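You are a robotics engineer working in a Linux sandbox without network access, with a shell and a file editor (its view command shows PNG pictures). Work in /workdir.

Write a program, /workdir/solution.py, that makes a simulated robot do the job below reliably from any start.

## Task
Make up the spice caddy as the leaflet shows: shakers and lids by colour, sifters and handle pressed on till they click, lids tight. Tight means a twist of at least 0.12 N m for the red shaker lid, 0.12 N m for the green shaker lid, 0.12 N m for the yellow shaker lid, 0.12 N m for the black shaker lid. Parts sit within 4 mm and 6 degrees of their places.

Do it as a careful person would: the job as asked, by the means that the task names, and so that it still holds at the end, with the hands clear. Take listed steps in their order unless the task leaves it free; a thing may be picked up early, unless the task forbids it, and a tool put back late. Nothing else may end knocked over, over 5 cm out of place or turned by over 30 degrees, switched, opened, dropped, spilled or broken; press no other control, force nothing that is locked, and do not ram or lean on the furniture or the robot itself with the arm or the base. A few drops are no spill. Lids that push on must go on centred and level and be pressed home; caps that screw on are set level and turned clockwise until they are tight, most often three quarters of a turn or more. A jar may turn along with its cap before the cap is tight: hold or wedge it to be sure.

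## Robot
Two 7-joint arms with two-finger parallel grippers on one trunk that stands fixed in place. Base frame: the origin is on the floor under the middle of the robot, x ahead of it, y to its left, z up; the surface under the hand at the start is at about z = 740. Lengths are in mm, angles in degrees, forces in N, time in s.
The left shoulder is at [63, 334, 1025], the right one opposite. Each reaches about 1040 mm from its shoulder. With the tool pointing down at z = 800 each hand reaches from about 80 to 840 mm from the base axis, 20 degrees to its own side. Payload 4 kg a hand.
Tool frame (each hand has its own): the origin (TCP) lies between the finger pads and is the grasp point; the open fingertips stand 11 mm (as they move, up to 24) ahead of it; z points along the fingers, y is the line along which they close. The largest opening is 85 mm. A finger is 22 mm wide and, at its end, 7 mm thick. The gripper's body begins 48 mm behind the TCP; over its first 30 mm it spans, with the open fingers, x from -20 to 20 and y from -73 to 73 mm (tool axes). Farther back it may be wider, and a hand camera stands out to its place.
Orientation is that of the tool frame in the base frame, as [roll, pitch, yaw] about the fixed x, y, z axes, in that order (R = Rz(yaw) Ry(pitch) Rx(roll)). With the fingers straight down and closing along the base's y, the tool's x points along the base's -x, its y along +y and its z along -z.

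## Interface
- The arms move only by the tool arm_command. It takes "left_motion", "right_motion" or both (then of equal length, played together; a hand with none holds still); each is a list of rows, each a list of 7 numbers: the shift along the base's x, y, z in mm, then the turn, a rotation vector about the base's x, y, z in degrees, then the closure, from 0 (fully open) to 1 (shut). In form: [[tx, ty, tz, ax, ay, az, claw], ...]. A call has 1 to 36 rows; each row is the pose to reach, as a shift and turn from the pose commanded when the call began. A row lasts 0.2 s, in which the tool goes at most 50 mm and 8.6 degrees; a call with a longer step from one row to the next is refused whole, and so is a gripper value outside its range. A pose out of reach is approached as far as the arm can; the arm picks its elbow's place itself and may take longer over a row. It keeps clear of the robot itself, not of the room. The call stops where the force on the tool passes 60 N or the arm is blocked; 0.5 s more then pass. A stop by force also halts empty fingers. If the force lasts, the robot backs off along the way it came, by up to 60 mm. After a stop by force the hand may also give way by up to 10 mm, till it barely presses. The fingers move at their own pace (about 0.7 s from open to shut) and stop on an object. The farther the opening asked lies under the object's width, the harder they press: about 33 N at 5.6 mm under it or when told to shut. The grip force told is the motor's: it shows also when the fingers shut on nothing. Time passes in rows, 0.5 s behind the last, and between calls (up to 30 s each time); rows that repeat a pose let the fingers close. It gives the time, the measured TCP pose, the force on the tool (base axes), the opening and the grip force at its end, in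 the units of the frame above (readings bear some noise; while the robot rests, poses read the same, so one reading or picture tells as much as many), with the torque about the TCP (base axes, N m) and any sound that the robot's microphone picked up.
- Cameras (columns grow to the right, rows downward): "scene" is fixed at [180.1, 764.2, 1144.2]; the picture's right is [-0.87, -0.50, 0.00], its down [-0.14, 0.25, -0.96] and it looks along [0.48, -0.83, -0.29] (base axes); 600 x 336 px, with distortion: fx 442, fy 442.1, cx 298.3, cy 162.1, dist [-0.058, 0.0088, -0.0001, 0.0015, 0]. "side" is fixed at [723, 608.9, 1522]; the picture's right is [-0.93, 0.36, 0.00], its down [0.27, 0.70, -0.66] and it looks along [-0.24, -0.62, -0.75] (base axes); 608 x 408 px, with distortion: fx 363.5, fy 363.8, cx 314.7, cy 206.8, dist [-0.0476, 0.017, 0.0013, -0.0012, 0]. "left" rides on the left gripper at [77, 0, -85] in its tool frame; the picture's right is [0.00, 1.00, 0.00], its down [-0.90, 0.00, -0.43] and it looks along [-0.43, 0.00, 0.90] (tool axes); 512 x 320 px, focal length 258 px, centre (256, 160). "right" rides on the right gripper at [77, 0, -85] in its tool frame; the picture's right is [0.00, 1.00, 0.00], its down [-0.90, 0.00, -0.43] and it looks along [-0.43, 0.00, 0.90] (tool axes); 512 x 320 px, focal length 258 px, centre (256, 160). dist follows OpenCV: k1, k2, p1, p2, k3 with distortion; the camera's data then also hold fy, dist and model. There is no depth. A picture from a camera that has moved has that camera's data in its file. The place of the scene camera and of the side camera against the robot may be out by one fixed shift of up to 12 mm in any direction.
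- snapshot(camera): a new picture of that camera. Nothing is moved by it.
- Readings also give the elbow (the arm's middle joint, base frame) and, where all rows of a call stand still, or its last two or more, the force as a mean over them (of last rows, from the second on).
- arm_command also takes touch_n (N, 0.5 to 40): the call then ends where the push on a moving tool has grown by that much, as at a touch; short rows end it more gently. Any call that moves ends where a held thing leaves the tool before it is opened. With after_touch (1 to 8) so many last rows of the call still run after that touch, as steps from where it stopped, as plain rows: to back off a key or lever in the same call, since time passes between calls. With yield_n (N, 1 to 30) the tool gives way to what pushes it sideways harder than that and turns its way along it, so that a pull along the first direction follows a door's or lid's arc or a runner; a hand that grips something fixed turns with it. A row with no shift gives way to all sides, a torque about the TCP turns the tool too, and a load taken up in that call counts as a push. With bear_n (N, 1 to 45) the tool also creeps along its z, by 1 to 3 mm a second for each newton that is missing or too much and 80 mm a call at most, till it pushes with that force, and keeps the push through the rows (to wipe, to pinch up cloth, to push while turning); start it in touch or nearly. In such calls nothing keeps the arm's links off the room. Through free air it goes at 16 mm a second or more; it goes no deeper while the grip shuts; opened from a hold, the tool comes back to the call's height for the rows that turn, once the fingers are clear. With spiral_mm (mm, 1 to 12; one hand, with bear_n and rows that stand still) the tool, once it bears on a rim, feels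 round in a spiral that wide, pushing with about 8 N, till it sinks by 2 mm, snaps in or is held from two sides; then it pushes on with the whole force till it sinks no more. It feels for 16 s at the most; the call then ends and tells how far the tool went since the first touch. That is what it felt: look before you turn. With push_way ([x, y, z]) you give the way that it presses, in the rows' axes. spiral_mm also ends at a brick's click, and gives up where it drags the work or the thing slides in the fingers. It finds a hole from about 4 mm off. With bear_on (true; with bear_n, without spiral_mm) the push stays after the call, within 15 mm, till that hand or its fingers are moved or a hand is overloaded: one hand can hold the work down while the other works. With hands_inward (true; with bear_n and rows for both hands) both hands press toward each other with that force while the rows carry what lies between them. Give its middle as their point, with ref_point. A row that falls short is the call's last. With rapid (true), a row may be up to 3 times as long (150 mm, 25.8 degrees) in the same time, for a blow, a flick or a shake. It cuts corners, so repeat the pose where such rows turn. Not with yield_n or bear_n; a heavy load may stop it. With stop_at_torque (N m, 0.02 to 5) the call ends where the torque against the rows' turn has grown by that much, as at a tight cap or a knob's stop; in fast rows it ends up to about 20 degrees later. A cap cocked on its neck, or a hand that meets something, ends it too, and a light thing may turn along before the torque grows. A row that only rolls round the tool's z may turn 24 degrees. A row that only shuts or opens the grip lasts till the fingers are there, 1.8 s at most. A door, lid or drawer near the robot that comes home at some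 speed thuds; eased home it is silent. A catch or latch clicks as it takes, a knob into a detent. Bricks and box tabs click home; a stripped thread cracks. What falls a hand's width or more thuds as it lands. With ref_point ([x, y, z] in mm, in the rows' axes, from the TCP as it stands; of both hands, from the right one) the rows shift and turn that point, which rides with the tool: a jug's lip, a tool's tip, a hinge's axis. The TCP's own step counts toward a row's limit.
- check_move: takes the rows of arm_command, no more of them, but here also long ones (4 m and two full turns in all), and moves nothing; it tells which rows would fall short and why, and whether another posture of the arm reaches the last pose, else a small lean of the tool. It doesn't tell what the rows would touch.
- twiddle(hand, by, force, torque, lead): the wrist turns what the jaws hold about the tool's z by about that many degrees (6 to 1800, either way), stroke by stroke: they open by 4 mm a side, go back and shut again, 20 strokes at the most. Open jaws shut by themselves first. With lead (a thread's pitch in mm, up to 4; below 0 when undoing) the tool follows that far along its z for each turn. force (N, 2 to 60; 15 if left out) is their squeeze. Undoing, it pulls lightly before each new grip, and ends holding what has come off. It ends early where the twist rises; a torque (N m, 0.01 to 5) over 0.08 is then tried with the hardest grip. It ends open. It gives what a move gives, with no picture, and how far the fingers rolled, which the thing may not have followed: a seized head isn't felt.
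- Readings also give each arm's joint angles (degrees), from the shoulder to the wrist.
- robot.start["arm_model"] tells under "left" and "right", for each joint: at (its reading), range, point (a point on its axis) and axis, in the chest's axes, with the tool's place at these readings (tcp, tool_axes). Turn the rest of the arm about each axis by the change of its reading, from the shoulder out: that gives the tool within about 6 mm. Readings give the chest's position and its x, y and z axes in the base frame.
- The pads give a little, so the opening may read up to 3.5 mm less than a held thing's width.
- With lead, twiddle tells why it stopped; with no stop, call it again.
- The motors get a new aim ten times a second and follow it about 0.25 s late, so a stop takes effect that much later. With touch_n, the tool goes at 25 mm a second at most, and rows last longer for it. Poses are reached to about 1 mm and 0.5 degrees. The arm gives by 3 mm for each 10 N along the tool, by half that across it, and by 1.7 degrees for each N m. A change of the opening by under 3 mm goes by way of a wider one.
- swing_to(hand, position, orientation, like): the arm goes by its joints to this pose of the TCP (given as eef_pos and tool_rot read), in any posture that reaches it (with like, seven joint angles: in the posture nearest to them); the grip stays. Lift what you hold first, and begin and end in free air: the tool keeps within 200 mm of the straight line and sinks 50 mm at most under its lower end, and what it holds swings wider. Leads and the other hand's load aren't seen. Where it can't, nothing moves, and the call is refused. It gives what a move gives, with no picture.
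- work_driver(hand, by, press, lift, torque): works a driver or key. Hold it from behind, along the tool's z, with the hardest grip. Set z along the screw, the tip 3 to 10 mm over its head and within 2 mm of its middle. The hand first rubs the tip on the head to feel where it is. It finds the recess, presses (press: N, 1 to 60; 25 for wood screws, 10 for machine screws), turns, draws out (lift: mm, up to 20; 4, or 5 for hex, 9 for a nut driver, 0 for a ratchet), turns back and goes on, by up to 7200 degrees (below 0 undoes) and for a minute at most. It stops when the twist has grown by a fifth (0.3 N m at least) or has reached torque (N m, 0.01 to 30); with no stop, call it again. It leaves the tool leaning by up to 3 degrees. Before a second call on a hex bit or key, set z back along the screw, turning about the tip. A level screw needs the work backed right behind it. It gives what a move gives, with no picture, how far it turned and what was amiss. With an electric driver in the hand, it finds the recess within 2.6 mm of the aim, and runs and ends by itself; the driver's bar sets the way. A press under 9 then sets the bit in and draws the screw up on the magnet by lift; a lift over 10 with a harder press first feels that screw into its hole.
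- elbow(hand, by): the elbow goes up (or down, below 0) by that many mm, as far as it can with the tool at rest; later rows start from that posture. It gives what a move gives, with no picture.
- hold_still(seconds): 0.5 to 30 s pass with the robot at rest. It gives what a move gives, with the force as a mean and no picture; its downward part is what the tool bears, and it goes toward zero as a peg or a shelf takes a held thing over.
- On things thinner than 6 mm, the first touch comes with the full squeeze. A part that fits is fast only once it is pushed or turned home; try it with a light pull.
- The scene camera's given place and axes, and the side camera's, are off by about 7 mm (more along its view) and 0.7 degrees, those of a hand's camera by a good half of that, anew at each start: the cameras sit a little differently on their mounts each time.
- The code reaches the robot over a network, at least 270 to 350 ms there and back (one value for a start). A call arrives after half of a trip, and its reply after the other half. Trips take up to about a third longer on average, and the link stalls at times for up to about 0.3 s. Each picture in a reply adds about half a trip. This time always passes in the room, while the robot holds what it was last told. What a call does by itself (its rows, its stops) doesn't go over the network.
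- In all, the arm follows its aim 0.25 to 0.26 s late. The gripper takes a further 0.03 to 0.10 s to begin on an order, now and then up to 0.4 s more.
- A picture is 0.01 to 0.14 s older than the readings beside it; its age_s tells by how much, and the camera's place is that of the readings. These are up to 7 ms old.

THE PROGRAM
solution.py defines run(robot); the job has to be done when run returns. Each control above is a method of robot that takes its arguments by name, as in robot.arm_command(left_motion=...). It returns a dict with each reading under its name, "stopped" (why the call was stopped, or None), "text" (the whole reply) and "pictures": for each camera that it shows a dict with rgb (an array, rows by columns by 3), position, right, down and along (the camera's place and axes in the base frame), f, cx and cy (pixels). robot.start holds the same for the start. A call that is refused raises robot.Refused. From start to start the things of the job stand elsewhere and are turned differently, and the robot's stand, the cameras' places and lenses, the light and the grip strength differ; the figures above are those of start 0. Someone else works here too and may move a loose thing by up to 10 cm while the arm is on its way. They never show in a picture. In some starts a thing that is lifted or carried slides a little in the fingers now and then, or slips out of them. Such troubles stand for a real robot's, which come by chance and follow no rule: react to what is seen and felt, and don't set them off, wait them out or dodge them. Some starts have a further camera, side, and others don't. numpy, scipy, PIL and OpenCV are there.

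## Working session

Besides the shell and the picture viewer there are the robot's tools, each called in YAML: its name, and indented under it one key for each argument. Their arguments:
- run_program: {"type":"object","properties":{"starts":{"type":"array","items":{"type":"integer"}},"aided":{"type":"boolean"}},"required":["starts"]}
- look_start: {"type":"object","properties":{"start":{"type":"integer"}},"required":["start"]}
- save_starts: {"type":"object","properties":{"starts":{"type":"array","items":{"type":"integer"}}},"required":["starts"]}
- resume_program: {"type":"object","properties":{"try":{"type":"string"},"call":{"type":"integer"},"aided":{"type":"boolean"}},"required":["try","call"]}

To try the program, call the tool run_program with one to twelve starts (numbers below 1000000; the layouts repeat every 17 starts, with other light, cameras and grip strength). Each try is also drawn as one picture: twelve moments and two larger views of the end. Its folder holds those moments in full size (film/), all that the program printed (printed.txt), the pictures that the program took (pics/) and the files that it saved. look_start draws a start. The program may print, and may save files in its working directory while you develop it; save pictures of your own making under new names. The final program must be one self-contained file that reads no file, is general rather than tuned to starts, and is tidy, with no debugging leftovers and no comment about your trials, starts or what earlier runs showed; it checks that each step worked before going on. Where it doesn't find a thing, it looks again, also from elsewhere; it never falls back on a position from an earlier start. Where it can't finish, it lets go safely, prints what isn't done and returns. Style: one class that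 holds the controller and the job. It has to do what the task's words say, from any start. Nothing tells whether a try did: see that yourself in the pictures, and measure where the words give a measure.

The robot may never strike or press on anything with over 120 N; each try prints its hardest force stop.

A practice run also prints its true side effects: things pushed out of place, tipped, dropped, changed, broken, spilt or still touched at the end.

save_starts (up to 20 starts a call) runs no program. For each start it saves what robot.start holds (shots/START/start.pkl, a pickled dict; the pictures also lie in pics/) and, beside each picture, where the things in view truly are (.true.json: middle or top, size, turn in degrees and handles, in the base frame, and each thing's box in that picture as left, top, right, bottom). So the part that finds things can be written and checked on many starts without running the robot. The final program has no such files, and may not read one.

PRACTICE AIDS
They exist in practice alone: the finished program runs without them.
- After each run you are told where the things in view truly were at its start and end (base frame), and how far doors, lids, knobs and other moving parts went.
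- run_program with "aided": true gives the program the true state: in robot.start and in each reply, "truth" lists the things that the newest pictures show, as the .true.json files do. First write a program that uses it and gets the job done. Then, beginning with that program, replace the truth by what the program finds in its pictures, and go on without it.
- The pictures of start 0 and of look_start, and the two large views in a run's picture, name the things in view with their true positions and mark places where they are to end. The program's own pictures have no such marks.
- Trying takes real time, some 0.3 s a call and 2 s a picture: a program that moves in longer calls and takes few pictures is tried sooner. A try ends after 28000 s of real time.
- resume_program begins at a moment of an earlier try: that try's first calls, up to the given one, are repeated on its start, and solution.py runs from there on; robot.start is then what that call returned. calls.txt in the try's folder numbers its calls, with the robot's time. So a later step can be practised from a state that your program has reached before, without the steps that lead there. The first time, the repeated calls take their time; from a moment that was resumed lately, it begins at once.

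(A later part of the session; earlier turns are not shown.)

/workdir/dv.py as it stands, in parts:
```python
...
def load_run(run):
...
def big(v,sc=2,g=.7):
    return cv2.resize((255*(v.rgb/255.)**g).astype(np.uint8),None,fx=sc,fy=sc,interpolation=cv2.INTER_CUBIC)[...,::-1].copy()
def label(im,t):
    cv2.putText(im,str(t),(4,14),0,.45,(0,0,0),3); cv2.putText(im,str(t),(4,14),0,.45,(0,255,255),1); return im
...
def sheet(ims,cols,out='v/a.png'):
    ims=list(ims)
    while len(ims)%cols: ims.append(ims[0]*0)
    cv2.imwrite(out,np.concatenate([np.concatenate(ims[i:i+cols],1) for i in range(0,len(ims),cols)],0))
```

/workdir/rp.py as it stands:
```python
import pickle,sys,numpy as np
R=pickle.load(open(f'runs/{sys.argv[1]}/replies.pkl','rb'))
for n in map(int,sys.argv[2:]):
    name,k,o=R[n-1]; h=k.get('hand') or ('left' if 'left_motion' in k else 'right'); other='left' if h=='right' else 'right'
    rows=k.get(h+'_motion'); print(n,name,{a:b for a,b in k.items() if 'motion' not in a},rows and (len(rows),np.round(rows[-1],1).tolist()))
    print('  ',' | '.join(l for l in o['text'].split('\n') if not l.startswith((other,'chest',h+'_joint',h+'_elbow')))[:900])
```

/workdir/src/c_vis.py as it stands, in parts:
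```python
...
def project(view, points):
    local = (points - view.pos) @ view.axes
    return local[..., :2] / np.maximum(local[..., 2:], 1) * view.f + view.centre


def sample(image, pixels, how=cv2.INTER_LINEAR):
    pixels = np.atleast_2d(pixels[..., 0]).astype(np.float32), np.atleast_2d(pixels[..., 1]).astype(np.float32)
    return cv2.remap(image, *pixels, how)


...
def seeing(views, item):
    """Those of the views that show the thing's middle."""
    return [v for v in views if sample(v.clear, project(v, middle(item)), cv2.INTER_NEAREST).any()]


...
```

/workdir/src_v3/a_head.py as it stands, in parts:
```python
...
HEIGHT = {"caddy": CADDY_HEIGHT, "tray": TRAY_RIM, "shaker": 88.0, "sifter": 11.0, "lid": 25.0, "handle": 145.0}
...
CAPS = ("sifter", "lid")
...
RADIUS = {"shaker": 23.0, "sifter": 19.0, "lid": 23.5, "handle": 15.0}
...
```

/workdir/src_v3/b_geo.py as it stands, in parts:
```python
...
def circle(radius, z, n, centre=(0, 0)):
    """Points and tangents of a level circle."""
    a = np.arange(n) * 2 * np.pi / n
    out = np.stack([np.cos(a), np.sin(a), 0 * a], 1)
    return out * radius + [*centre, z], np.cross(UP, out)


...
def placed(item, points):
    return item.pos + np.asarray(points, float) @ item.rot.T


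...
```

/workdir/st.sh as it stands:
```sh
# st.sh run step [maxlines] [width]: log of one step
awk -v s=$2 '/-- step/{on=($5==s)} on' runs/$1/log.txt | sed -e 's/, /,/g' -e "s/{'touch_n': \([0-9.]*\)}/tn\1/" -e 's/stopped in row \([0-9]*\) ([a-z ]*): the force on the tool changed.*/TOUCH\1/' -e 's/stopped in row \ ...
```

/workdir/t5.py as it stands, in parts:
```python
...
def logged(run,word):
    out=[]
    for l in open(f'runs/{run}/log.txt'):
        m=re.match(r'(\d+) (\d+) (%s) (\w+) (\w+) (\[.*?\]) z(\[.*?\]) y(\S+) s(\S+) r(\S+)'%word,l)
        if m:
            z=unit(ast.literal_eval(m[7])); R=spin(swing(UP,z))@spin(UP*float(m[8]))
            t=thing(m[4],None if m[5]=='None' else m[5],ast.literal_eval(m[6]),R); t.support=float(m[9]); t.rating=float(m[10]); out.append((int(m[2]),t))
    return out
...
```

run_program:
  starts: [85,86,87,88,89,90]
  aided: true

```text
start 85: the program ran to its end; ended at 797 s after 342 calls; force stops 0; side effects: none; picture: runs/013_start85/film.png
truly, at the start (base frame, mm): spice caddy middle [655.0, -46.0, 757.0], turned -85.0 degrees; paprika shaker middle [687.0, 126.0, 788.0], turned -116.0 degrees; oregano shaker middle [604.0, 231.0, 788.0], turned -91.0 degrees; garlic shaker middle [507.0, 224.0, 784.0], turned 86.0 degrees; pepper shaker middle [713.0, 365.0, 784.0], turned -168.0 degrees; white sifter middle [467.0, -159.0, 745.0], turned 53.0 degrees; red shaker lid middle [685.0, -352.0, 756.0], turned 90.0 degrees; white sifter middle [504.0, -276.0, 745.0], turned 70.0 degrees; green shaker lid middle [685.0, -232.0, 756.0], turned 90.0 degrees; white sifter middle [600.0, -350.0, 749.0], turned 90.0 degrees; yellow shaker lid middle [685.0, -412.0, 756.0], turned 90.0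 degrees; white sifter middle [600.0, -410.0, 749.0], turned 90.0 degrees; black shaker lid middle [685.0, -292.0, 756.0], turned 90.0 degrees; caddy handle middle [645.0, -465.0, 819.0], turned 90.0 degrees; lid tray middle [645.0, -350.0, 754.0], turned -90.0 degrees; shaker tray middle [654.0, 186.0, 746.0], turned -87.0 degrees
truly, at the end (base frame, mm): spice caddy middle [456.0, -26.0, 757.0], turned -85.0 degrees; paprika shaker middle [406.0, 14.0, 792.0], turned -174.0 degrees; oregano shaker middle [415.0, -76.0, 792.0], turned -84.0 degrees; garlic shaker middle [498.0, 23.0, 792.0], turned 5.0 degrees; pepper shaker middle [507.0, -68.0, 792.0], turned 6.0 degrees; white sifter middle [495.0, -26.0, 793.0], turned 73.0 degrees; red shaker lid middle [611.0, -256.0, 756.0], turned 122.0 degrees; white sifter middle [415.0, -76.0, 835.0], turned 155.0 degrees; green shaker lid middle [686.0, -232.0, 756.0], turned 87.0 degrees; white sifter middle [406.0, 14.0, 835.0], turned -140.0 degrees; yellow shaker lid middle [677.0, -383.0, 756.0], turned 100.0 degrees; white sifter middle [600.0, -409.0, 749.0], turned 91.0 degrees; black shaker lid middle [685.0, -292.0, 756.0], turned 90.0 degrees; caddy handle middle [645.0, -465.0, 819.0], turned 90.0 degrees; lid tray middle [645.0, -350.0, 754.0], turned -90.0 degrees; caddy leaflet middle [888.0, -117.0, 873.0], turned -88.0 degrees
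the held thing left the tool
the held thing left the tool
the held thing left the tool
the held thing left the tool
the held thing left the tool
the fingers do not get round the lid
fitted 4 t 796.5 calls 343 real 793

start 86: the program ran to its end; ended at 764 s after 341 calls; force stops 0; side effects: none; picture: runs/013_start86/film.png
truly, at the start (base frame, mm): spice caddy middle [602.0, -39.0, 757.0], turned 84.0 degrees; paprika shaker middle [645.0, 149.0, 788.0], turned -85.0 degrees; oregano shaker middle [569.0, 264.0, 788.0], turned -75.0 degrees; garlic shaker middle [567.0, 171.0, 788.0], turned -18.0 degrees; pepper shaker middle [735.0, 357.0, 784.0], turned -136.0 degrees; white sifter middle [570.0, -214.0, 749.0], turned 144.0 degrees; red shaker lid middle [635.0, -352.0, 756.0], turned 90.0 degrees; white sifter middle [456.0, -317.0, 745.0], turned 12.0 degrees; green shaker lid middle [635.0, -232.0, 756.0], turned 90.0 degrees; white sifter middle [572.0, -359.0, 749.0], turned 140.0 degrees; yellow shaker lid middle [650.0, -430.0, 756.0], turned -92.0 degrees; white sifter middle [538.0, -446.0, 749.0], turned 176.0 degrees; black shaker lid middle [635.0, -292.0, 756.0], turned 90.0 degrees; caddy handle middle [595.0, -465.0, 819.0], turned 90.0 degrees; shaker tray middle [595.0, 195.0, 746.0], turned -88.0 degrees; lid tray middle [595.0, -350.0, 754.0], turned -90.0 degrees
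truly, at the end (base frame, mm): spice caddy middle [472.0, -40.0, 757.0], turned 84.0 degrees; paprika shaker middle [514.0, -90.0, 792.0], turned -6.0 degrees; oregano shaker middle [524.0, 0.0, 792.0], turned -96.0 degrees; garlic shaker middle [421.0, -80.0, 792.0], turned -6.0 degrees; pepper shaker middle [432.0, 11.0, 792.0], turned 174.0 degrees; white sifter middle [421.0, -80.0, 835.0], turned -38.0 degrees; red shaker lid middle [514.0, -90.0, 835.0], turned -141.0 degrees; white sifter middle [453.0, -316.0, 745.0], turned 11.0 degrees; green shaker lid middle [634.0, -232.0, 756.0], turned 86.0 degrees; white sifter middle [514.0, -90.0, 835.0], turned -134.0 degrees; yellow shaker lid middle [639.0, -409.0, 756.0], turned -94.0 degrees; white sifter middle [538.0, -446.0, 749.0], turned 175.0 degrees; black shaker lid middle [635.0, -292.0, 756.0], turned 90.0 degrees; caddy handle middle [595.0, -465.0, 819.0], turned 90.0 degrees; lid tray middle [595.0, -350.0, 754.0], turned -90.0 degrees; teal t-shirt middle [864.0, -524.0, 776.0], its own corners (two of the hem, then the upper outer ends) [[943.0, -519.0, 745.0], [871.0, -528.0, 745.0], [815.0, -426.0, 745.0], [919.0, -601.0, 745.0]], the middle of its top edge [780.0, -501.0, 749.0], 20% lying open
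the held thing left the tool
the held thing left the tool
the held thing left the tool
the held thing left the tool
the fingers do not get round the lid
fitted 4 t 763.6 calls 342 real 748

start 87: the program ran to its end; ended at 751 s after 325 calls; force stops 0; side effects: none; picture: runs/013_start87/film.png
truly, at the start (base frame, mm): spice caddy middle [654.0, 76.0, 757.0], turned -90.0 degrees; paprika shaker middle [691.0, 294.0, 788.0], turned -119.0 degrees; oregano shaker middle [608.0, 402.0, 788.0], turned -89.0 degrees; garlic shaker middle [482.0, 306.0, 784.0], turned 125.0 degrees; pepper shaker middle [672.0, 429.0, 788.0], turned 103.0 degrees; white sifter middle [502.0, -56.0, 745.0], turned -99.0 degrees; red shaker lid middle [688.0, -208.0, 756.0], turned 91.0 degrees; white sifter middle [522.0, -147.0, 745.0], turned -136.0 degrees; green shaker lid middle [710.0, -78.0, 756.0], turned 143.0 degrees; white sifter middle [533.0, -227.0, 745.0], turned 115.0 degrees; yellow shaker lid middle [710.0, -316.0, 756.0], turned -121.0 degrees; white sifter middle [604.0, -266.0, 749.0], turned 91.0 degrees; black shaker lid middle [688.0, -148.0, 756.0], turned 91.0 degrees; caddy handle middle [608.0, -393.0, 758.0], turned 69.0 degrees; lid tray middle [648.0, -206.0, 754.0], turned -89.0 degrees; shaker tray middle [659.0, 358.0, 746.0], turned -85.0 degrees
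truly, at the end (base frame, mm): spice caddy middle [461.0, 104.0, 757.0], turned -93.0 degrees; paprika shaker middle [418.0, 152.0, 792.0], turned -93.0 degrees; oregano shaker middle [413.0, 60.0, 792.0], turned -92.0 degrees; garlic shaker middle [510.0, 147.0, 792.0], turned -3.0 degrees; pepper shaker middle [505.0, 56.0, 792.0], turned 177.0 degrees; white sifter middle [437.0, 107.0, 779.0], turned -134.0 degrees; red shaker lid middle [511.0, -119.0, 759.0], turned -174.0 degrees; white sifter middle [520.0, -151.0, 745.0], turned -141.0 degrees; green shaker lid middle [147.0, 135.0, 58.0], turned -26.0 degrees; white sifter middle [534.0, -224.0, 745.0], turned 114.0 degrees; yellow shaker lid middle [711.0, -315.0, 756.0], turned -126.0 degrees; white sifter middle [413.0, 60.0, 835.0], turned -177.0 degrees; black shaker lid middle [687.0, -149.0, 756.0], turned 92.0 degrees; caddy handle middle [608.0, -393.0, 758.0], turned 67.0 degrees; lid tray middle [648.0, -206.0, 754.0], turned -89.0 degrees; shaker tray middle [659.0, 358.0, 746.0], turned -85.0 degrees
bring_caddy_near : the caddy has moved
the held thing left the tool
the held thing left the tool
the held thing left the tool
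the held thing left the tool
the held thing left the tool
the held thing left the tool
the held thing left the tool
fitted 4 t 750.6 calls 326 real 737

start 88: the program ran to its end; ended at 803 s after 358 calls; force stops 0; side effects: none; picture: runs/013_start88/film.png
truly, at the start (base frame, mm): spice caddy middle [705.0, 5.0, 757.0], turned -74.0 degrees; paprika shaker middle [761.0, 204.0, 788.0], turned -84.0 degrees; oregano shaker middle [660.0, 294.0, 788.0], turned -91.0 degrees; garlic shaker middle [663.0, 215.0, 788.0], turned -105.0 degrees; pepper shaker middle [767.0, 277.0, 788.0], turned -145.0 degrees; white sifter middle [530.0, -165.0, 745.0], turned -108.0 degrees; red shaker lid middle [735.0, -302.0, 756.0], turned 90.0 degrees; white sifter middle [672.0, -209.0, 749.0], turned -91.0 degrees; green shaker lid middle [735.0, -182.0, 756.0], turned 90.0 degrees; white sifter middle [650.0, -300.0, 749.0], turned 90.0 degrees; yellow shaker lid middle [735.0, -362.0, 756.0], turned 90.0 degrees; white sifter middle [569.0, -354.0, 745.0], turned -5.0 degrees; black shaker lid middle [735.0, -242.0, 756.0], turned 90.0 degrees; caddy handle middle [708.0, -443.0, 757.0], turned 93.0 degrees; lid tray middle [695.0, -300.0, 754.0], turned -90.0 degrees; shaker tray middle [711.0, 249.0, 746.0], turned -87.0 degrees
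truly, at the end (base frame, mm): spice caddy middle [536.0, -15.0, 757.0], turned -75.0 degrees; paprika shaker middle [479.0, 16.0, 792.0], turned -75.0 degrees; oregano shaker middle [504.0, -71.0, 792.0], turned 15.0 degrees; garlic shaker middle [570.0, 41.0, 792.0], turned -164.0 degrees; pepper shaker middle [592.0, -48.0, 792.0], turned 16.0 degrees; white sifter middle [530.0, -165.0, 745.0], turned -108.0 degrees; red shaker lid middle [540.0, -9.0, 786.0], turned 155.0 degrees; white sifter middle [569.0, 41.0, 835.0], turned -12.0 degrees; green shaker lid middle [736.0, -181.0, 756.0], turned 87.0 degrees; white sifter middle [642.0, -284.0, 749.0], turned 95.0 degrees; yellow shaker lid middle [735.0, -363.0, 756.0], turned 91.0 degrees; white sifter middle [564.0, -188.0, 745.0], turned 32.0 degrees; black shaker lid middle [735.0, -242.0, 756.0], turned 90.0 degrees; caddy handle middle [708.0, -443.0, 757.0], turned 93.0 degrees; lid tray middle [695.0, -300.0, 754.0], turned -90.0 degrees; teal t-shirt middle [964.0, -474.0, 776.0], its own corners (two of the hem, then the upper outer ends) [[1043.0, -469.0, 745.0], [971.0, -478.0, 745.0], [915.0, -376.0, 745.0], [1019.0, -551.0, 745.0]], the middle of its top edge [880.0, -451.0, 749.0], 20% lying open
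the held thing left the tool
the held thing left the tool
the held thing left the tool
the held thing left the tool
the held thing left the tool
the held thing left the tool
the fingers do not get round the lid
fitted 4 t 802.5 calls 359 real 758

start 89: the program ran to its end; ended at 877 s after 399 calls; force stops 0; side effects: none; picture: runs/013_start89/film.png
truly, at the start (base frame, mm): spice caddy middle [699.0, 66.0, 757.0], turned -90.0 degrees; paprika shaker middle [734.0, 328.0, 788.0], turned -51.0 degrees; oregano shaker middle [533.0, 410.0, 784.0], turned -129.0 degrees; garlic shaker middle [658.0, 293.0, 788.0], turned -84.0 degrees; pepper shaker middle [758.0, 417.0, 788.0], turned 94.0 degrees; white sifter middle [650.0, -80.0, 749.0], turned 90.0 degrees; red shaker lid middle [735.0, -202.0, 756.0], turned 90.0 degrees; white sifter middle [574.0, -108.0, 745.0], turned -74.0 degrees; green shaker lid middle [735.0, -82.0, 756.0], turned 90.0 degrees; white sifter middle [650.0, -200.0, 749.0], turned 90.0 degrees; yellow shaker lid middle [735.0, -262.0, 756.0], turned 90.0 degrees; white sifter middle [555.0, -203.0, 745.0], turned 107.0 degrees; black shaker lid middle [735.0, -142.0, 756.0], turned 90.0 degrees; caddy handle middle [779.0, -326.0, 764.0], turned -86.0 degrees; lid tray middle [695.0, -200.0, 754.0], turned -90.0 degrees; shaker tray middle [702.0, 345.0, 746.0], turned -86.0 degrees
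truly, at the end (base frame, mm): spice caddy middle [483.0, 85.0, 757.0], turned -90.0 degrees; paprika shaker middle [438.0, 131.0, 792.0], turned -90.0 degrees; oregano shaker middle [437.0, 40.0, 792.0], turned 180.0 degrees; garlic shaker middle [660.0, 342.0, 774.0], turned -35.0 degrees; pepper shaker middle [758.0, 417.0, 788.0], turned 94.0 degrees; white sifter middle [528.0, 39.0, 753.0], turned 90.0 degrees; red shaker lid middle [736.0, -202.0, 756.0], turned 93.0 degrees; white sifter middle [529.0, 131.0, 753.0], turned 15.0 degrees; green shaker lid middle [437.0, 40.0, 835.0], turned 116.0 degrees; white sifter middle [471.0, -1.0, 779.0], turned 161.0 degrees; yellow shaker lid middle [529.0, 131.0, 760.0], turned 149.0 degrees; white sifter middle [522.0, -113.0, 745.0], turned 166.0 degrees; black shaker lid middle [735.0, -142.0, 756.0], turned 90.0 degrees; caddy handle middle [779.0, -326.0, 764.0], turned -86.0 degrees; lid tray middle [695.0, -200.0, 754.0], turned -90.0 degrees; shaker tray middle [702.0, 345.0, 746.0], turned -86.0 degrees
fit_shaker green: the left hand stopped in row 7 (left hand): the held thing left the tool; the commanded pose is now the measured one
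fit_shaker yellow: the left hand stopped in row 9 (left hand): the held thing left the tool; the commanded pose is now the measured one
fit_shaker yellow: the yellow shaker is not to be seen
fit_shaker yellow: the yellow shaker is not to be seen
not done: fit_shaker yellow
not done: fit_shaker black
not done: fit_sifter red
not done: fit_sifter green
not done: fit_sifter yellow
not done: fit_sifter black
not done: fit_lid red
not done: fit_lid green
not done: fit_lid yellow
not done: fit_lid black
not done: fit_handle
not done: inspect
the held thing left the tool
the held thing left the tool
the held thing left the tool
the fingers do not get round the lid
fitted 2 t 876.1 calls 400 real 871

start 90: the program ran to its end; ended at 816 s after 353 calls; force stops 0; side effects: none; picture: runs/013_start90/film.png
truly, at the start (base frame, mm): spice caddy middle [690.0, 122.0, 757.0], turned 72.0 degrees; paprika shaker middle [770.0, 345.0, 788.0], turned -76.0 degrees; oregano shaker middle [533.0, 429.0, 784.0], turned 26.0 degrees; garlic shaker middle [553.0, 334.0, 784.0], turned -49.0 degrees; pepper shaker middle [750.0, 438.0, 788.0], turned -132.0 degrees; white sifter middle [573.0, -34.0, 745.0], turned -23.0 degrees; red shaker lid middle [732.0, -194.0, 756.0], turned 90.0 degrees; white sifter middle [671.0, -114.0, 749.0], turned -159.0 degrees; green shaker lid middle [732.0, -74.0, 756.0], turned 90.0 degrees; white sifter middle [546.0, -163.0, 745.0], turned 98.0 degrees; yellow shaker lid middle [731.0, -254.0, 756.0], turned 90.0 degrees; white sifter middle [571.0, -262.0, 745.0], turned -150.0 degrees; black shaker lid middle [732.0, -134.0, 756.0], turned 90.0 degrees; caddy handle middle [691.0, -307.0, 819.0], turned 90.0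 degrees; lid tray middle [692.0, -192.0, 754.0], turned -90.0 degrees
truly, at the end (base frame, mm): spice caddy middle [452.0, 113.0, 757.0], turned 72.0 degrees; paprika shaker middle [480.0, 55.0, 792.0], turned 71.0 degrees; oregano shaker middle [510.0, 142.0, 792.0], turned -18.0 degrees; garlic shaker middle [394.0, 84.0, 792.0], turned -108.0 degrees; pepper shaker middle [423.0, 171.0, 792.0], turned 162.0 degrees; white sifter middle [572.0, -34.0, 745.0], turned -28.0 degrees; red shaker lid middle [733.0, -195.0, 756.0], turned 93.0 degrees; white sifter middle [393.0, 84.0, 835.0], turned -97.0 degrees; green shaker lid middle [518.0, 139.0, 838.0], turned 111.0 degrees; white sifter middle [500.0, 94.0, 779.0], turned 171.0 degrees; yellow shaker lid middle [644.0, -141.0, 756.0], turned 155.0 degrees; white sifter middle [438.0, 109.0, 779.0], turned 71.0 degrees; black shaker lid middle [732.0, -134.0, 756.0], turned 90.0 degrees; caddy handle middle [691.0, -307.0, 819.0], turned 90.0 degrees; lid tray middle [692.0, -192.0, 754.0], turned -90.0 degrees; shaker tray middle [722.0, 373.0, 746.0], turned -96.0 degrees
truly, parts that move: pizza box right side turns from 90 (shut) to 0 (open) degrees: 0 at the start, 0 to 0 on the way, 0 at the end
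the held thing left the tool
the held thing left the tool
the held thing left the tool
the held thing left the tool
the held thing left the tool
the fingers do not get round the lid
fitted 4 t 814.9 calls 354 real 815
```

```bash
cd /workdir && ls runs | grep 013 && for s in 85 86 87 88 89 90; do echo "== $s"; python3 - $s <<'E'
import sys,re,ast,numpy as np
L=open(f'runs/013_start{sys.argv[1]}/log.txt').read().split('\n'); d=None
for l in L:
    if 'DROPPED' in l: d=l.split(' ',3)[3]
    if 'TRUTH' in l:
        T=ast.literal_eval(l[l.index('['):]); print(l.split()[1],d,'|',[(t[0].split()[0][:3],*map(int,t[1]),t[2]) for t in T if t[2]>3 or t[1][2] not in (745,749,756,752,835)])
E
done
```

```text
013_start85
013_start86
013_start87
013_start88
013_start89
013_start90
== 85
169 over seat sifter | []
187 over seat sifter | []
205 sifter None [491.3, -12.9, 864.5] | [('whi', 495, -26, 793, 90)]
222 sifter None [600.9, -409.0, 782.3] | [('whi', 495, -26, 793, 90)]
240 lid red [601.9, -243.7, 870.4] | []
258 lid green [685.1, -231.6, 782.6] | []
276 lid yellow [667.0, -370.3, 870.5] | []
== 86
169 over seat sifter | []
186 sifter None [455.2, -316.5, 853.9] | []
205 over seat sifter | []
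221 sifter None [537.9, -445.8, 781.8] | []
240 over seat lid | []
257 lid green [634.6, -232.2, 781.5] | []
275 lid yellow [633.1, -404.6, 870.6] | []
== 87
181 sifter None [431.3, 117.0, 864.5] | [('whi', 437, 107, 779, 0)]
201 over seat sifter | [('whi', 437, 107, 779, 0)]
218 sifter None [521.6, -147.0, 800.2] | [('whi', 437, 107, 779, 0)]
236 sifter None [532.6, -219.4, 864.4] | [('whi', 437, 107, 779, 0)]
254 lid red [530.1, 2.0, 870.5] | [('red', 511, -119, 759, 162)]
272 lid green [442.2, 45.9, 870.5] | [('red', 511, -119, 759, 162), ('gre', 147, 135, 58, 180)]
290 lid yellow [705.4, -303.4, 870.4] | [('red', 511, -119, 759, 162), ('gre', 147, 135, 58, 180)]
307 lid black [687.3, -148.2, 804.2] | [('red', 511, -119, 759, 162), ('gre', 147, 135, 58, 180)]
== 88
177 sifter None [542.6, -273.7, 832.4] | []
195 sifter None [637.7, -280.9, 864.4] | []
213 over seat sifter | []
240 sifter None [565.2, -182.9, 864.5] | []
258 lid red [502.7, -12.8, 870.5] | [('red', 540, -9, 786, 180)]
275 lid green [735.4, -181.6, 804.7] | [('red', 540, -9, 786, 180)]
292 lid yellow [734.9, -361.6, 782.4] | [('red', 540, -9, 786, 180)]
== 89
212 sifter None [484.1, -2.0, 864.5] | []
230 sifter None [457.4, 15.7, 864.5] | [('whi', 471, -1, 779, 0)]
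248 over seat sifter | [('whi', 529, 131, 753, 0), ('whi', 471, -1, 779, 0)]
267 over seat sifter | [('whi', 528, 39, 753, 0), ('whi', 529, 131, 753, 0), ('whi', 471, -1, 779, 0)]
284 lid red [734.7, -201.8, 804.8] | []
303 over seat lid | []
333 over seat lid | [('yel', 529, 131, 760, 0)]
== 90
167 sifter None [572.0, -34.5, 853.7] | []
187 sifter None [513.3, 111.3, 864.5] | [('whi', 499, 92, 790, 141)]
214 over seat sifter | [('whi', 500, 94, 779, 180)]
232 sifter None [426.3, 158.2, 864.5] | [('whi', 500, 94, 779, 180), ('whi', 438, 109, 779, 180)]
249 lid red [731.5, -194.0, 804.6] | []
268 over seat lid | [('gre', 518, 139, 838, 27)]
286 lid yellow [618.2, -141.0, 870.6] | [('gre', 518, 139, 838, 27)]
```

```bash
cd /workdir && sh st.sh 013_start89 4 32 150; sh st.sh 013_start89 5 22 150
```

```text
98 -- step 4 fit_shaker green after call 97
98 == fit_shaker green
99 l [533.5,409.4,869.4] [180,0,50] F [0,0,1] w 64.3 
100 l [533.5,409.4,859.8] [180,0,51] F [0,0,-1] w 64.3 tn6
101 settle shaker green [533.1,409.9,740] z[0,0,1] y-39.4 s0.89 r0.70 ERR[0.1,-0.1,0] tilt 0/0 d [0.1,-0.1,0] 0.2
102 l [532.9,409.7,851.1] [180,0,51] F [1,0,0] w 64.3 
103 l [532.8,409.6,800.7] [180,0,51] F [0,0,0] w 64.3 tn4
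104 settle shaker green [533.1,409.7,740.1] z[0,0,1] y-38.4 s0.69 r0.26 ERR[0.1,-0.3,0.1] tilt 0/0 d [0,-0.2,0] 1.0
105 l [532.6,409.8,800.9] [-180,0,51] F [1,1,0] w 46.1 
105 plan shaker [533.1,409.9,800.8] yaw -129 lean 0 open 64.0 room 9.0 worth 15.0 True
106 l [532.5,409.7,829] [-180,0,51] F [0,0,-1] w 46.1 
107 in_hand shaker green [532.5,409.9,768.2] z[0,0,1] y-129.4 s0.88 r0.32 ERR[-0.5,-0.1,0.2] tilt 0/0 tool [0.1,-0.1,60.8] d [-0.1,-0.1,0] [0,0,0]
108 l [533.6,410.2,928.9] [-180,0,51] F [0,1,0] w 0.1  LEFT7
108 !! the left hand LEFT7
108 == find_again shaker green
109 l [533.4,410.3,950.4] [-180,0,51] F [0,0,0] w 0.1 
110 l [533.7,410.1,949.7] [180,0,-110] F [0,0,0] w 85.3 
112 l [533.5,410.5,949.8] [180,0,-50] F [1,0,0] w 85.3 
113 refound shaker green [528.2,414.5,740] z[0,0,1] y-44.1 s0.84 r0.62 ERR[-0.8,-0.5,0] tilt 0/0
113 == fit_shaker green
114 l [528.2,414.2,949.6] [-180,0,46] F [0,1,1] w 64.5 
115 l [527.6,414.5,884.8] [-180,0,46] F [0,1,0] w 64.5 
116 l [528.2,414.9,859.5] [-180,0,46] F [0,0,0] w 64.5 tn6
117 settle shaker green [528.7,414.5,740] z[0,0,1] y-44.0 s0.89 r0.69 ERR[-0.3,-0.5,0] tilt 0/0 d [0.5,0,0] 0.1
118 l [528.4,414.9,851.1] [-180,0,46] F [0,0,-1] w 64.5 
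119 l [528.4,413.9,800.4] [-180,0,46] F [0,0,0] w 64.5 tn4
120 settle shaker green [528.4,414.5,739.9] z[0,0,1] y-43.7 s0.74 r0.29 ERR[-0.6,-0.5,-0.1] tilt 0/0 d [-0.3,0,0] 0.2
121 l [528.5,413.9,800.6] [-180,0,46] F [0,-1,1] w 46.0 
121 plan shaker [528.7,414.5,800.7] yaw -134 lean 0 open 64.0 room 9.0 worth 15.0 True
122 l [528.8,414,828.3] [-180,0,46] F [0,0,-1] w 46.0 
123 in_hand shaker green [528.7,414.2,767.7] z[0.003,0,1] y-134.0 s0.91 r0.35 ERR[-1.2,-0.8,-0.3] tilt 0/0 tool [0.3,-0.1,60.6] d [-0.2,-0.1,0] [0,0,0
124 l [529.1,413.7,927.9] [-180,0,46] F [0,0,-1] w 46.0 
132 -- step 5 fit_shaker yellow after call 131
132 == fit_shaker yellow
133 l [657.5,293.9,873.8] [180,0,5] F [0,-1,0] w 64.5 
134 l [657.8,293.2,864.2] [180,0,5] F [0,0,0] w 64.5 tn6
135 settle shaker yellow [657.4,293.4,743.9] z[0,0,1] y5.8 s0.81 r0.54 ERR[-0.6,0.4,-0.1] tilt 0/0 d [-0.5,0,-0.1] 0.3
136 l [658.2,293.4,854.6] [180,0,6] F [1,0,0] w 64.5 
137 l [657.1,293.5,804.7] [180,0,6] F [0,-1,0] w 64.5 tn4
138 settle shaker yellow [657.7,293.3,743.7] z[0,0,1] y7.1 s0.60 r0.26 ERR[-0.3,0.3,-0.3] tilt 0/0 d [0.3,-0.1,-0.2] 1.3
139 l [657.2,293.6,805] [180,0,6] F [0,0,1] w 45.9 
139 plan shaker [657.4,293.4,804.7] yaw -174 lean 0 open 64.0 room 9.0 worth 15.0 True
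140 l [657.5,293.2,832.6] [180,0,6] F [0,0,-1] w 45.9 
141 in_hand shaker yellow [657.7,293.3,771.3] z[0,0.003,1] y-174.2 s0.83 r0.31 ERR[-0.3,0.5,0.3] tilt 0/0 tool [0.3,-0.3,61.3] d [-0.2,-0.3,0] [0,0,0]
142 l [657.2,293.7,864] [180,0,6] F [0,0,-2] w 45.9 
143 l [592.2,209.9,865.3] [-180,0,-43] F [0,-1,0] w 0.0  LEFT9
143 !! the left hand LEFT9
143 == find_again shaker yellow
144 l [593.2,211.5,950.2] [-180,0,-43] F [0,1,0] w 0.0 
145 l [593.4,211.5,949.9] [180,0,-110] F [0,0,0] w 85.3 
147 l [593.6,211.6,950.5] [180,0,-50] F [0,-1,0] w 85.3 
148 refound shaker yellow [770.5,435.1,744] z[0,0,1] y4.4 s0.59 r0.32 ERR[110.5,93.1,14] tilt 0/90
148 == fit_shaker yellow
149 l [771.1,435.7,949.6] [-180,-8,4] F [-1,0,0] w 64.4 
```

```bash
cd /workdir && cat > x1.py <<'E'
from dv import *
V,R=load_run('013_start89')
ns=[n for n in V if 140<n<175][:8]
sheet([label(big(V[n],1.5),n) for n in ns[1:7]],2)
print(ns,[u for u in V[146].truth if 'garlic' in u['name']])
E
python3 x1.py; grep -B5 -A3 "left the tool" runs/008_start6/log.txt | sed -e 's/, /,/g' | cut -c1-150 | head -30; python3 rp.py 013_start89 143
```

```text
[141, 146, 148, 152, 155, 157, 160, 162] [{'name': 'garlic shaker', 'centre': [660.0, 342.0, 774.0], 'size': [46.0, 46.0, 88.0], 'yaw': -35.0, 'tilt': 90, 'foot_top_z': [741.0, 806.0]}]
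  388 160 arm_c l [537.4,170.0,801.4] [179.9,0.1,-2.9] F [-0.1,-0.8,-0.3] T -0.02 w 64.5 
388 161 settle shaker yellow [537.8,169.5,740.0] z[-0.0,-0.0,1.0] y-3.2 s0.79 r0.34 d [0.5,-0.1,-0.0] -0.4
  390 162 arm_c l [537.3,169.9,801.4] [179.9,0.1,-2.9] F [0.4,-0.1,0.0] T 0.0 w 45.9 
  393 163 arm_c l [536.8,170.0,829.4] [179.9,0.0,-2.9] F [0.0,-0.6,-1.4] T -0.04 w 45.9 
393 164 in_hand shaker yellow [536.8,169.7,768.4] z[0.009,-0.0,1.0] y-2.9 s0.79 r0.25 tool [0.0,0.1,61.0] d [-0.1,0.2,-0.4] [-0.0,-0.6,0.0]
  396 165 arm_c l [536.0,170.0,913.0] [-179.8,-0.2,-2.9] F [0.5,-0.6,-0.4] T 0.0 w 0.0  stopped in row 7 (left hand): the held thing left the tool; th
396 165 == recover
  398 166 arm_c l [536.0,170.0,913.0] [-179.8,-0.2,-2.9] F [-0.5,1.3,0.3] T 0.0 w 11.9 
398 166 == fit_shaker yellow
143 arm_command {} (17, [-129.0, -162.0, 0.0, 0.1, -0.0, -96.2, 1.0])
   t: 367.4 | left_eef_pos: [592.2, 209.9, 865.3] | left_tool_rot: [-179.8, -0.1, -42.9] | left_contact_force: [0.4, -1.4, 0.2] | left_ft_torque: [0.15, 0.0, 0.0] | left_grip_width: 0.0 | left_grasp_force: 20.1 | left joints allow a turn about the tool's z of: [180.0, -240.0] | stopped in row 9 (left hand): the held thing left the tool; the commanded pose is now the measured one
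```

View /workdir/v/a.png

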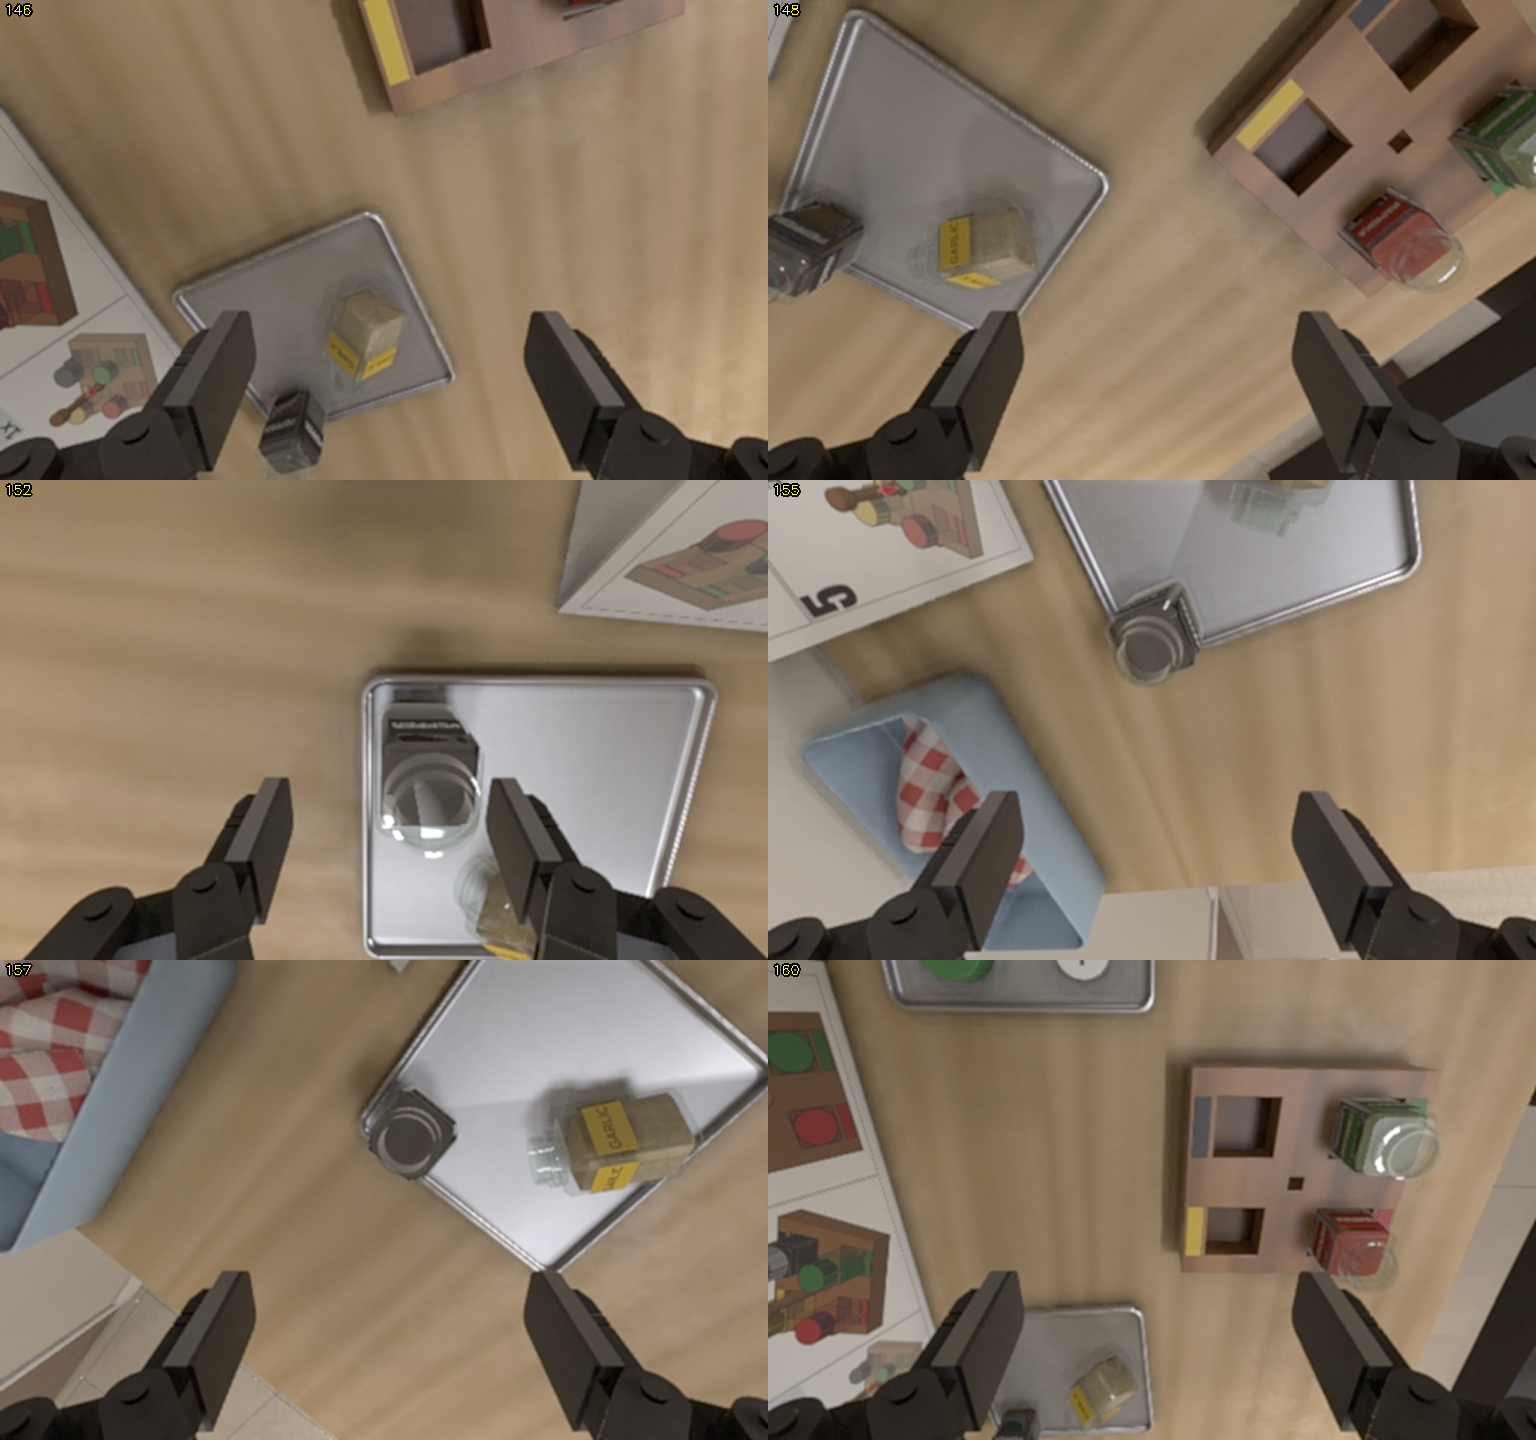

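```bash
cd /workdir && cat > x2.py <<'E'
from dv import *
cases=[('013_start85',205,(495,-26,793)),('013_start87',181,(437,107,779)),('013_start87',254,(511,-119,759)),('013_start88',258,(540,-9,786)),('013_start90',214,(500,94,779)),('013_start90',232,(438,109,779)),('013_start90',268,(518,139,838)),('013_start86',240,(514,-90,835)),('013_start85',240,(611,-256,756))]
ims=[]; C={}
for run,n,p in cases:
    if run not in C: C[run]=load_run(run)[0]
    V=C[run]
    for k in [k for k in V if n-4<=k<=n][-2:]:
        v=V[k]; c=project(v,np.array(p,float)); im=cv2.getRectSubPix(v.rgb,(101,101),tuple(map(float,c))); im=cv2.resize((255*(im/255.)**.7).astype(np.uint8),None,fx=2.6,fy=2.6,interpolation=cv2.INTER_CUBIC)[...,::-1].copy(); ims.append(label(im,f'{run[-2:]} {k}'))
sheet(ims,6)
E
python3 x2.py
```

```text
(no output)
```

View /workdir/v/a.png

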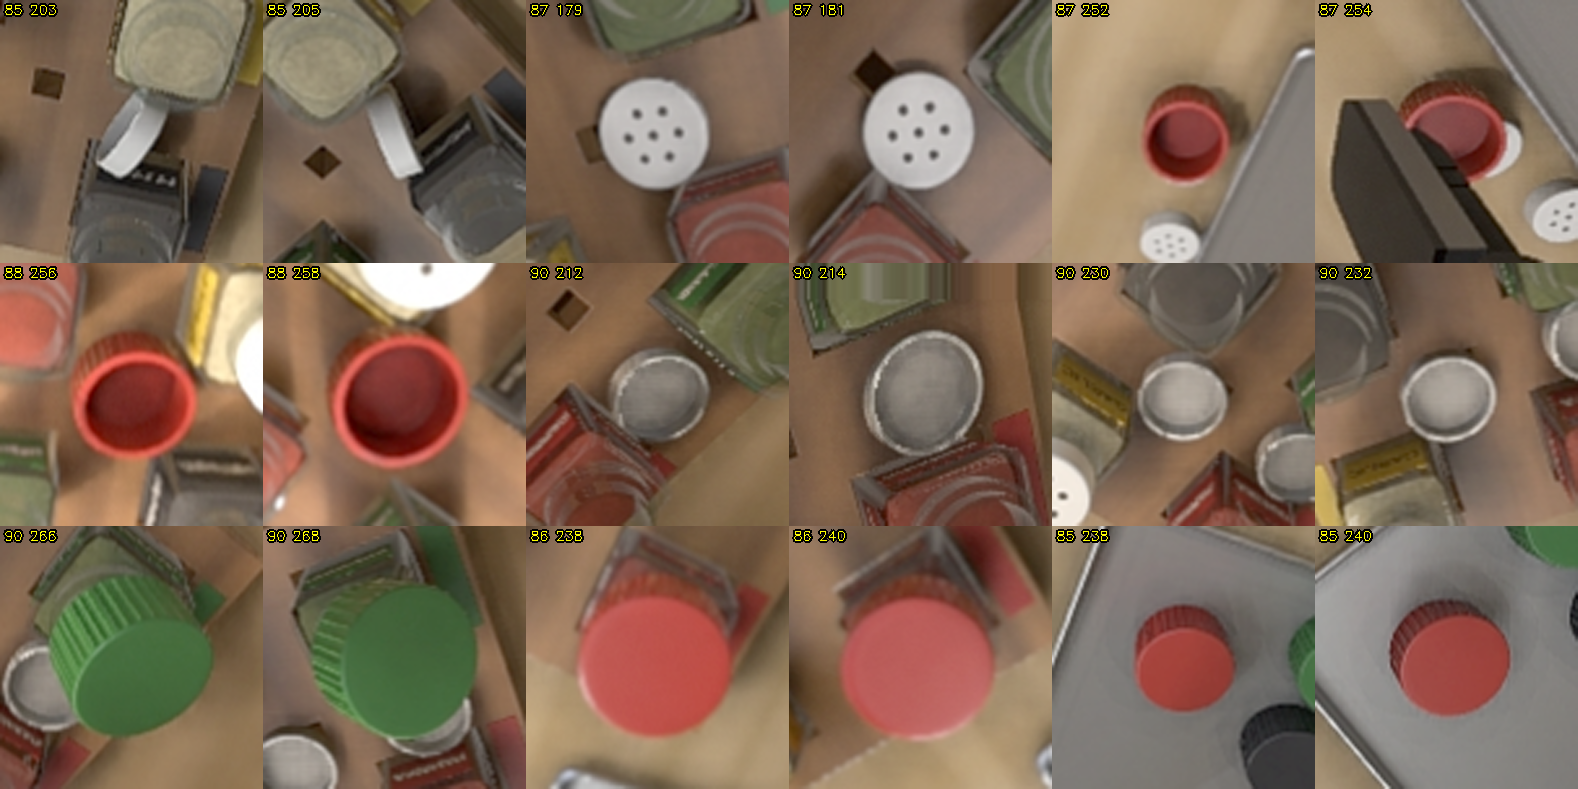

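```bash
cd /workdir && cat > x3.py <<'E'
from t5 import *
import collections
def hollowness(views,item):
    R,H=RADIUS[item.kind],HEIGHT[item.kind]; out=[]
    for v in views:
        eye=(v.pos-item.pos)@item.rot; z=H*(eye[2]>0); vals=[]
        for r in (R-1.3,R-5):
            p=project(v,placed(item,circle(r,z,36)[0])); vals.append((sample(v.tones[...,2],p)[0],sample(v.clear,p,0)[0]>0))
        ok=vals[0][1]&vals[1][1]
        if ok.sum()>12: out.append(np.median((vals[0][0]-vals[1][0])[ok]))
    return out
if __name__=='__main__':
    S=collections.defaultdict(list)
    for run in sorted(glob.glob('runs/012_*'))+sorted(glob.glob('runs/013_*')):
        run=run[5:]; V,R=load_run(run)
        for n,t in logged(run,'found'):
            if t.kind in CAPS:
                vs=seeing([v for k,v in V.items() if k<=n],t); S[t.kind,t.colour,'far']+=[np.median(hollowness(vs,t))]
        for n,t in logged(run,'settle'):
            if t.kind in CAPS and t.support>.5 and n in V: S[t.kind,t.colour,'near']+=hollowness([V[n]],t)
    for k,a in sorted(S.items(),key=str): print(k,len(a),np.percentile(a,[0,50,98,100]).round(2))
E
time python3 x3.py
```

```text
('lid', 'black', 'far') 18 [-0.02  0.07  0.12  0.12]
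('lid', 'black', 'near') 55 [-0.24 -0.03  0.11  0.12]
('lid', 'green', 'far') 18 [-0.08  0.04  0.07  0.08]
('lid', 'green', 'near') 45 [-0.2   0.01  0.13  0.14]
('lid', 'red', 'far') 18 [0.03 0.09 0.13 0.14]
('lid', 'red', 'near') 45 [-0.18 -0.07  0.1   0.13]
('lid', 'yellow', 'far') 18 [0.03 0.06 0.08 0.09]
('lid', 'yellow', 'near') 46 [-0.16 -0.    0.06  0.07]
('sifter', None, 'far') 71 [-0.12 -0.06 -0.01  0.  ]
('sifter', None, 'near') 145 [-0.13 -0.03  0.04  0.06]
real	0m33.621s
user	0m30.859s
sys	0m1.585s
```

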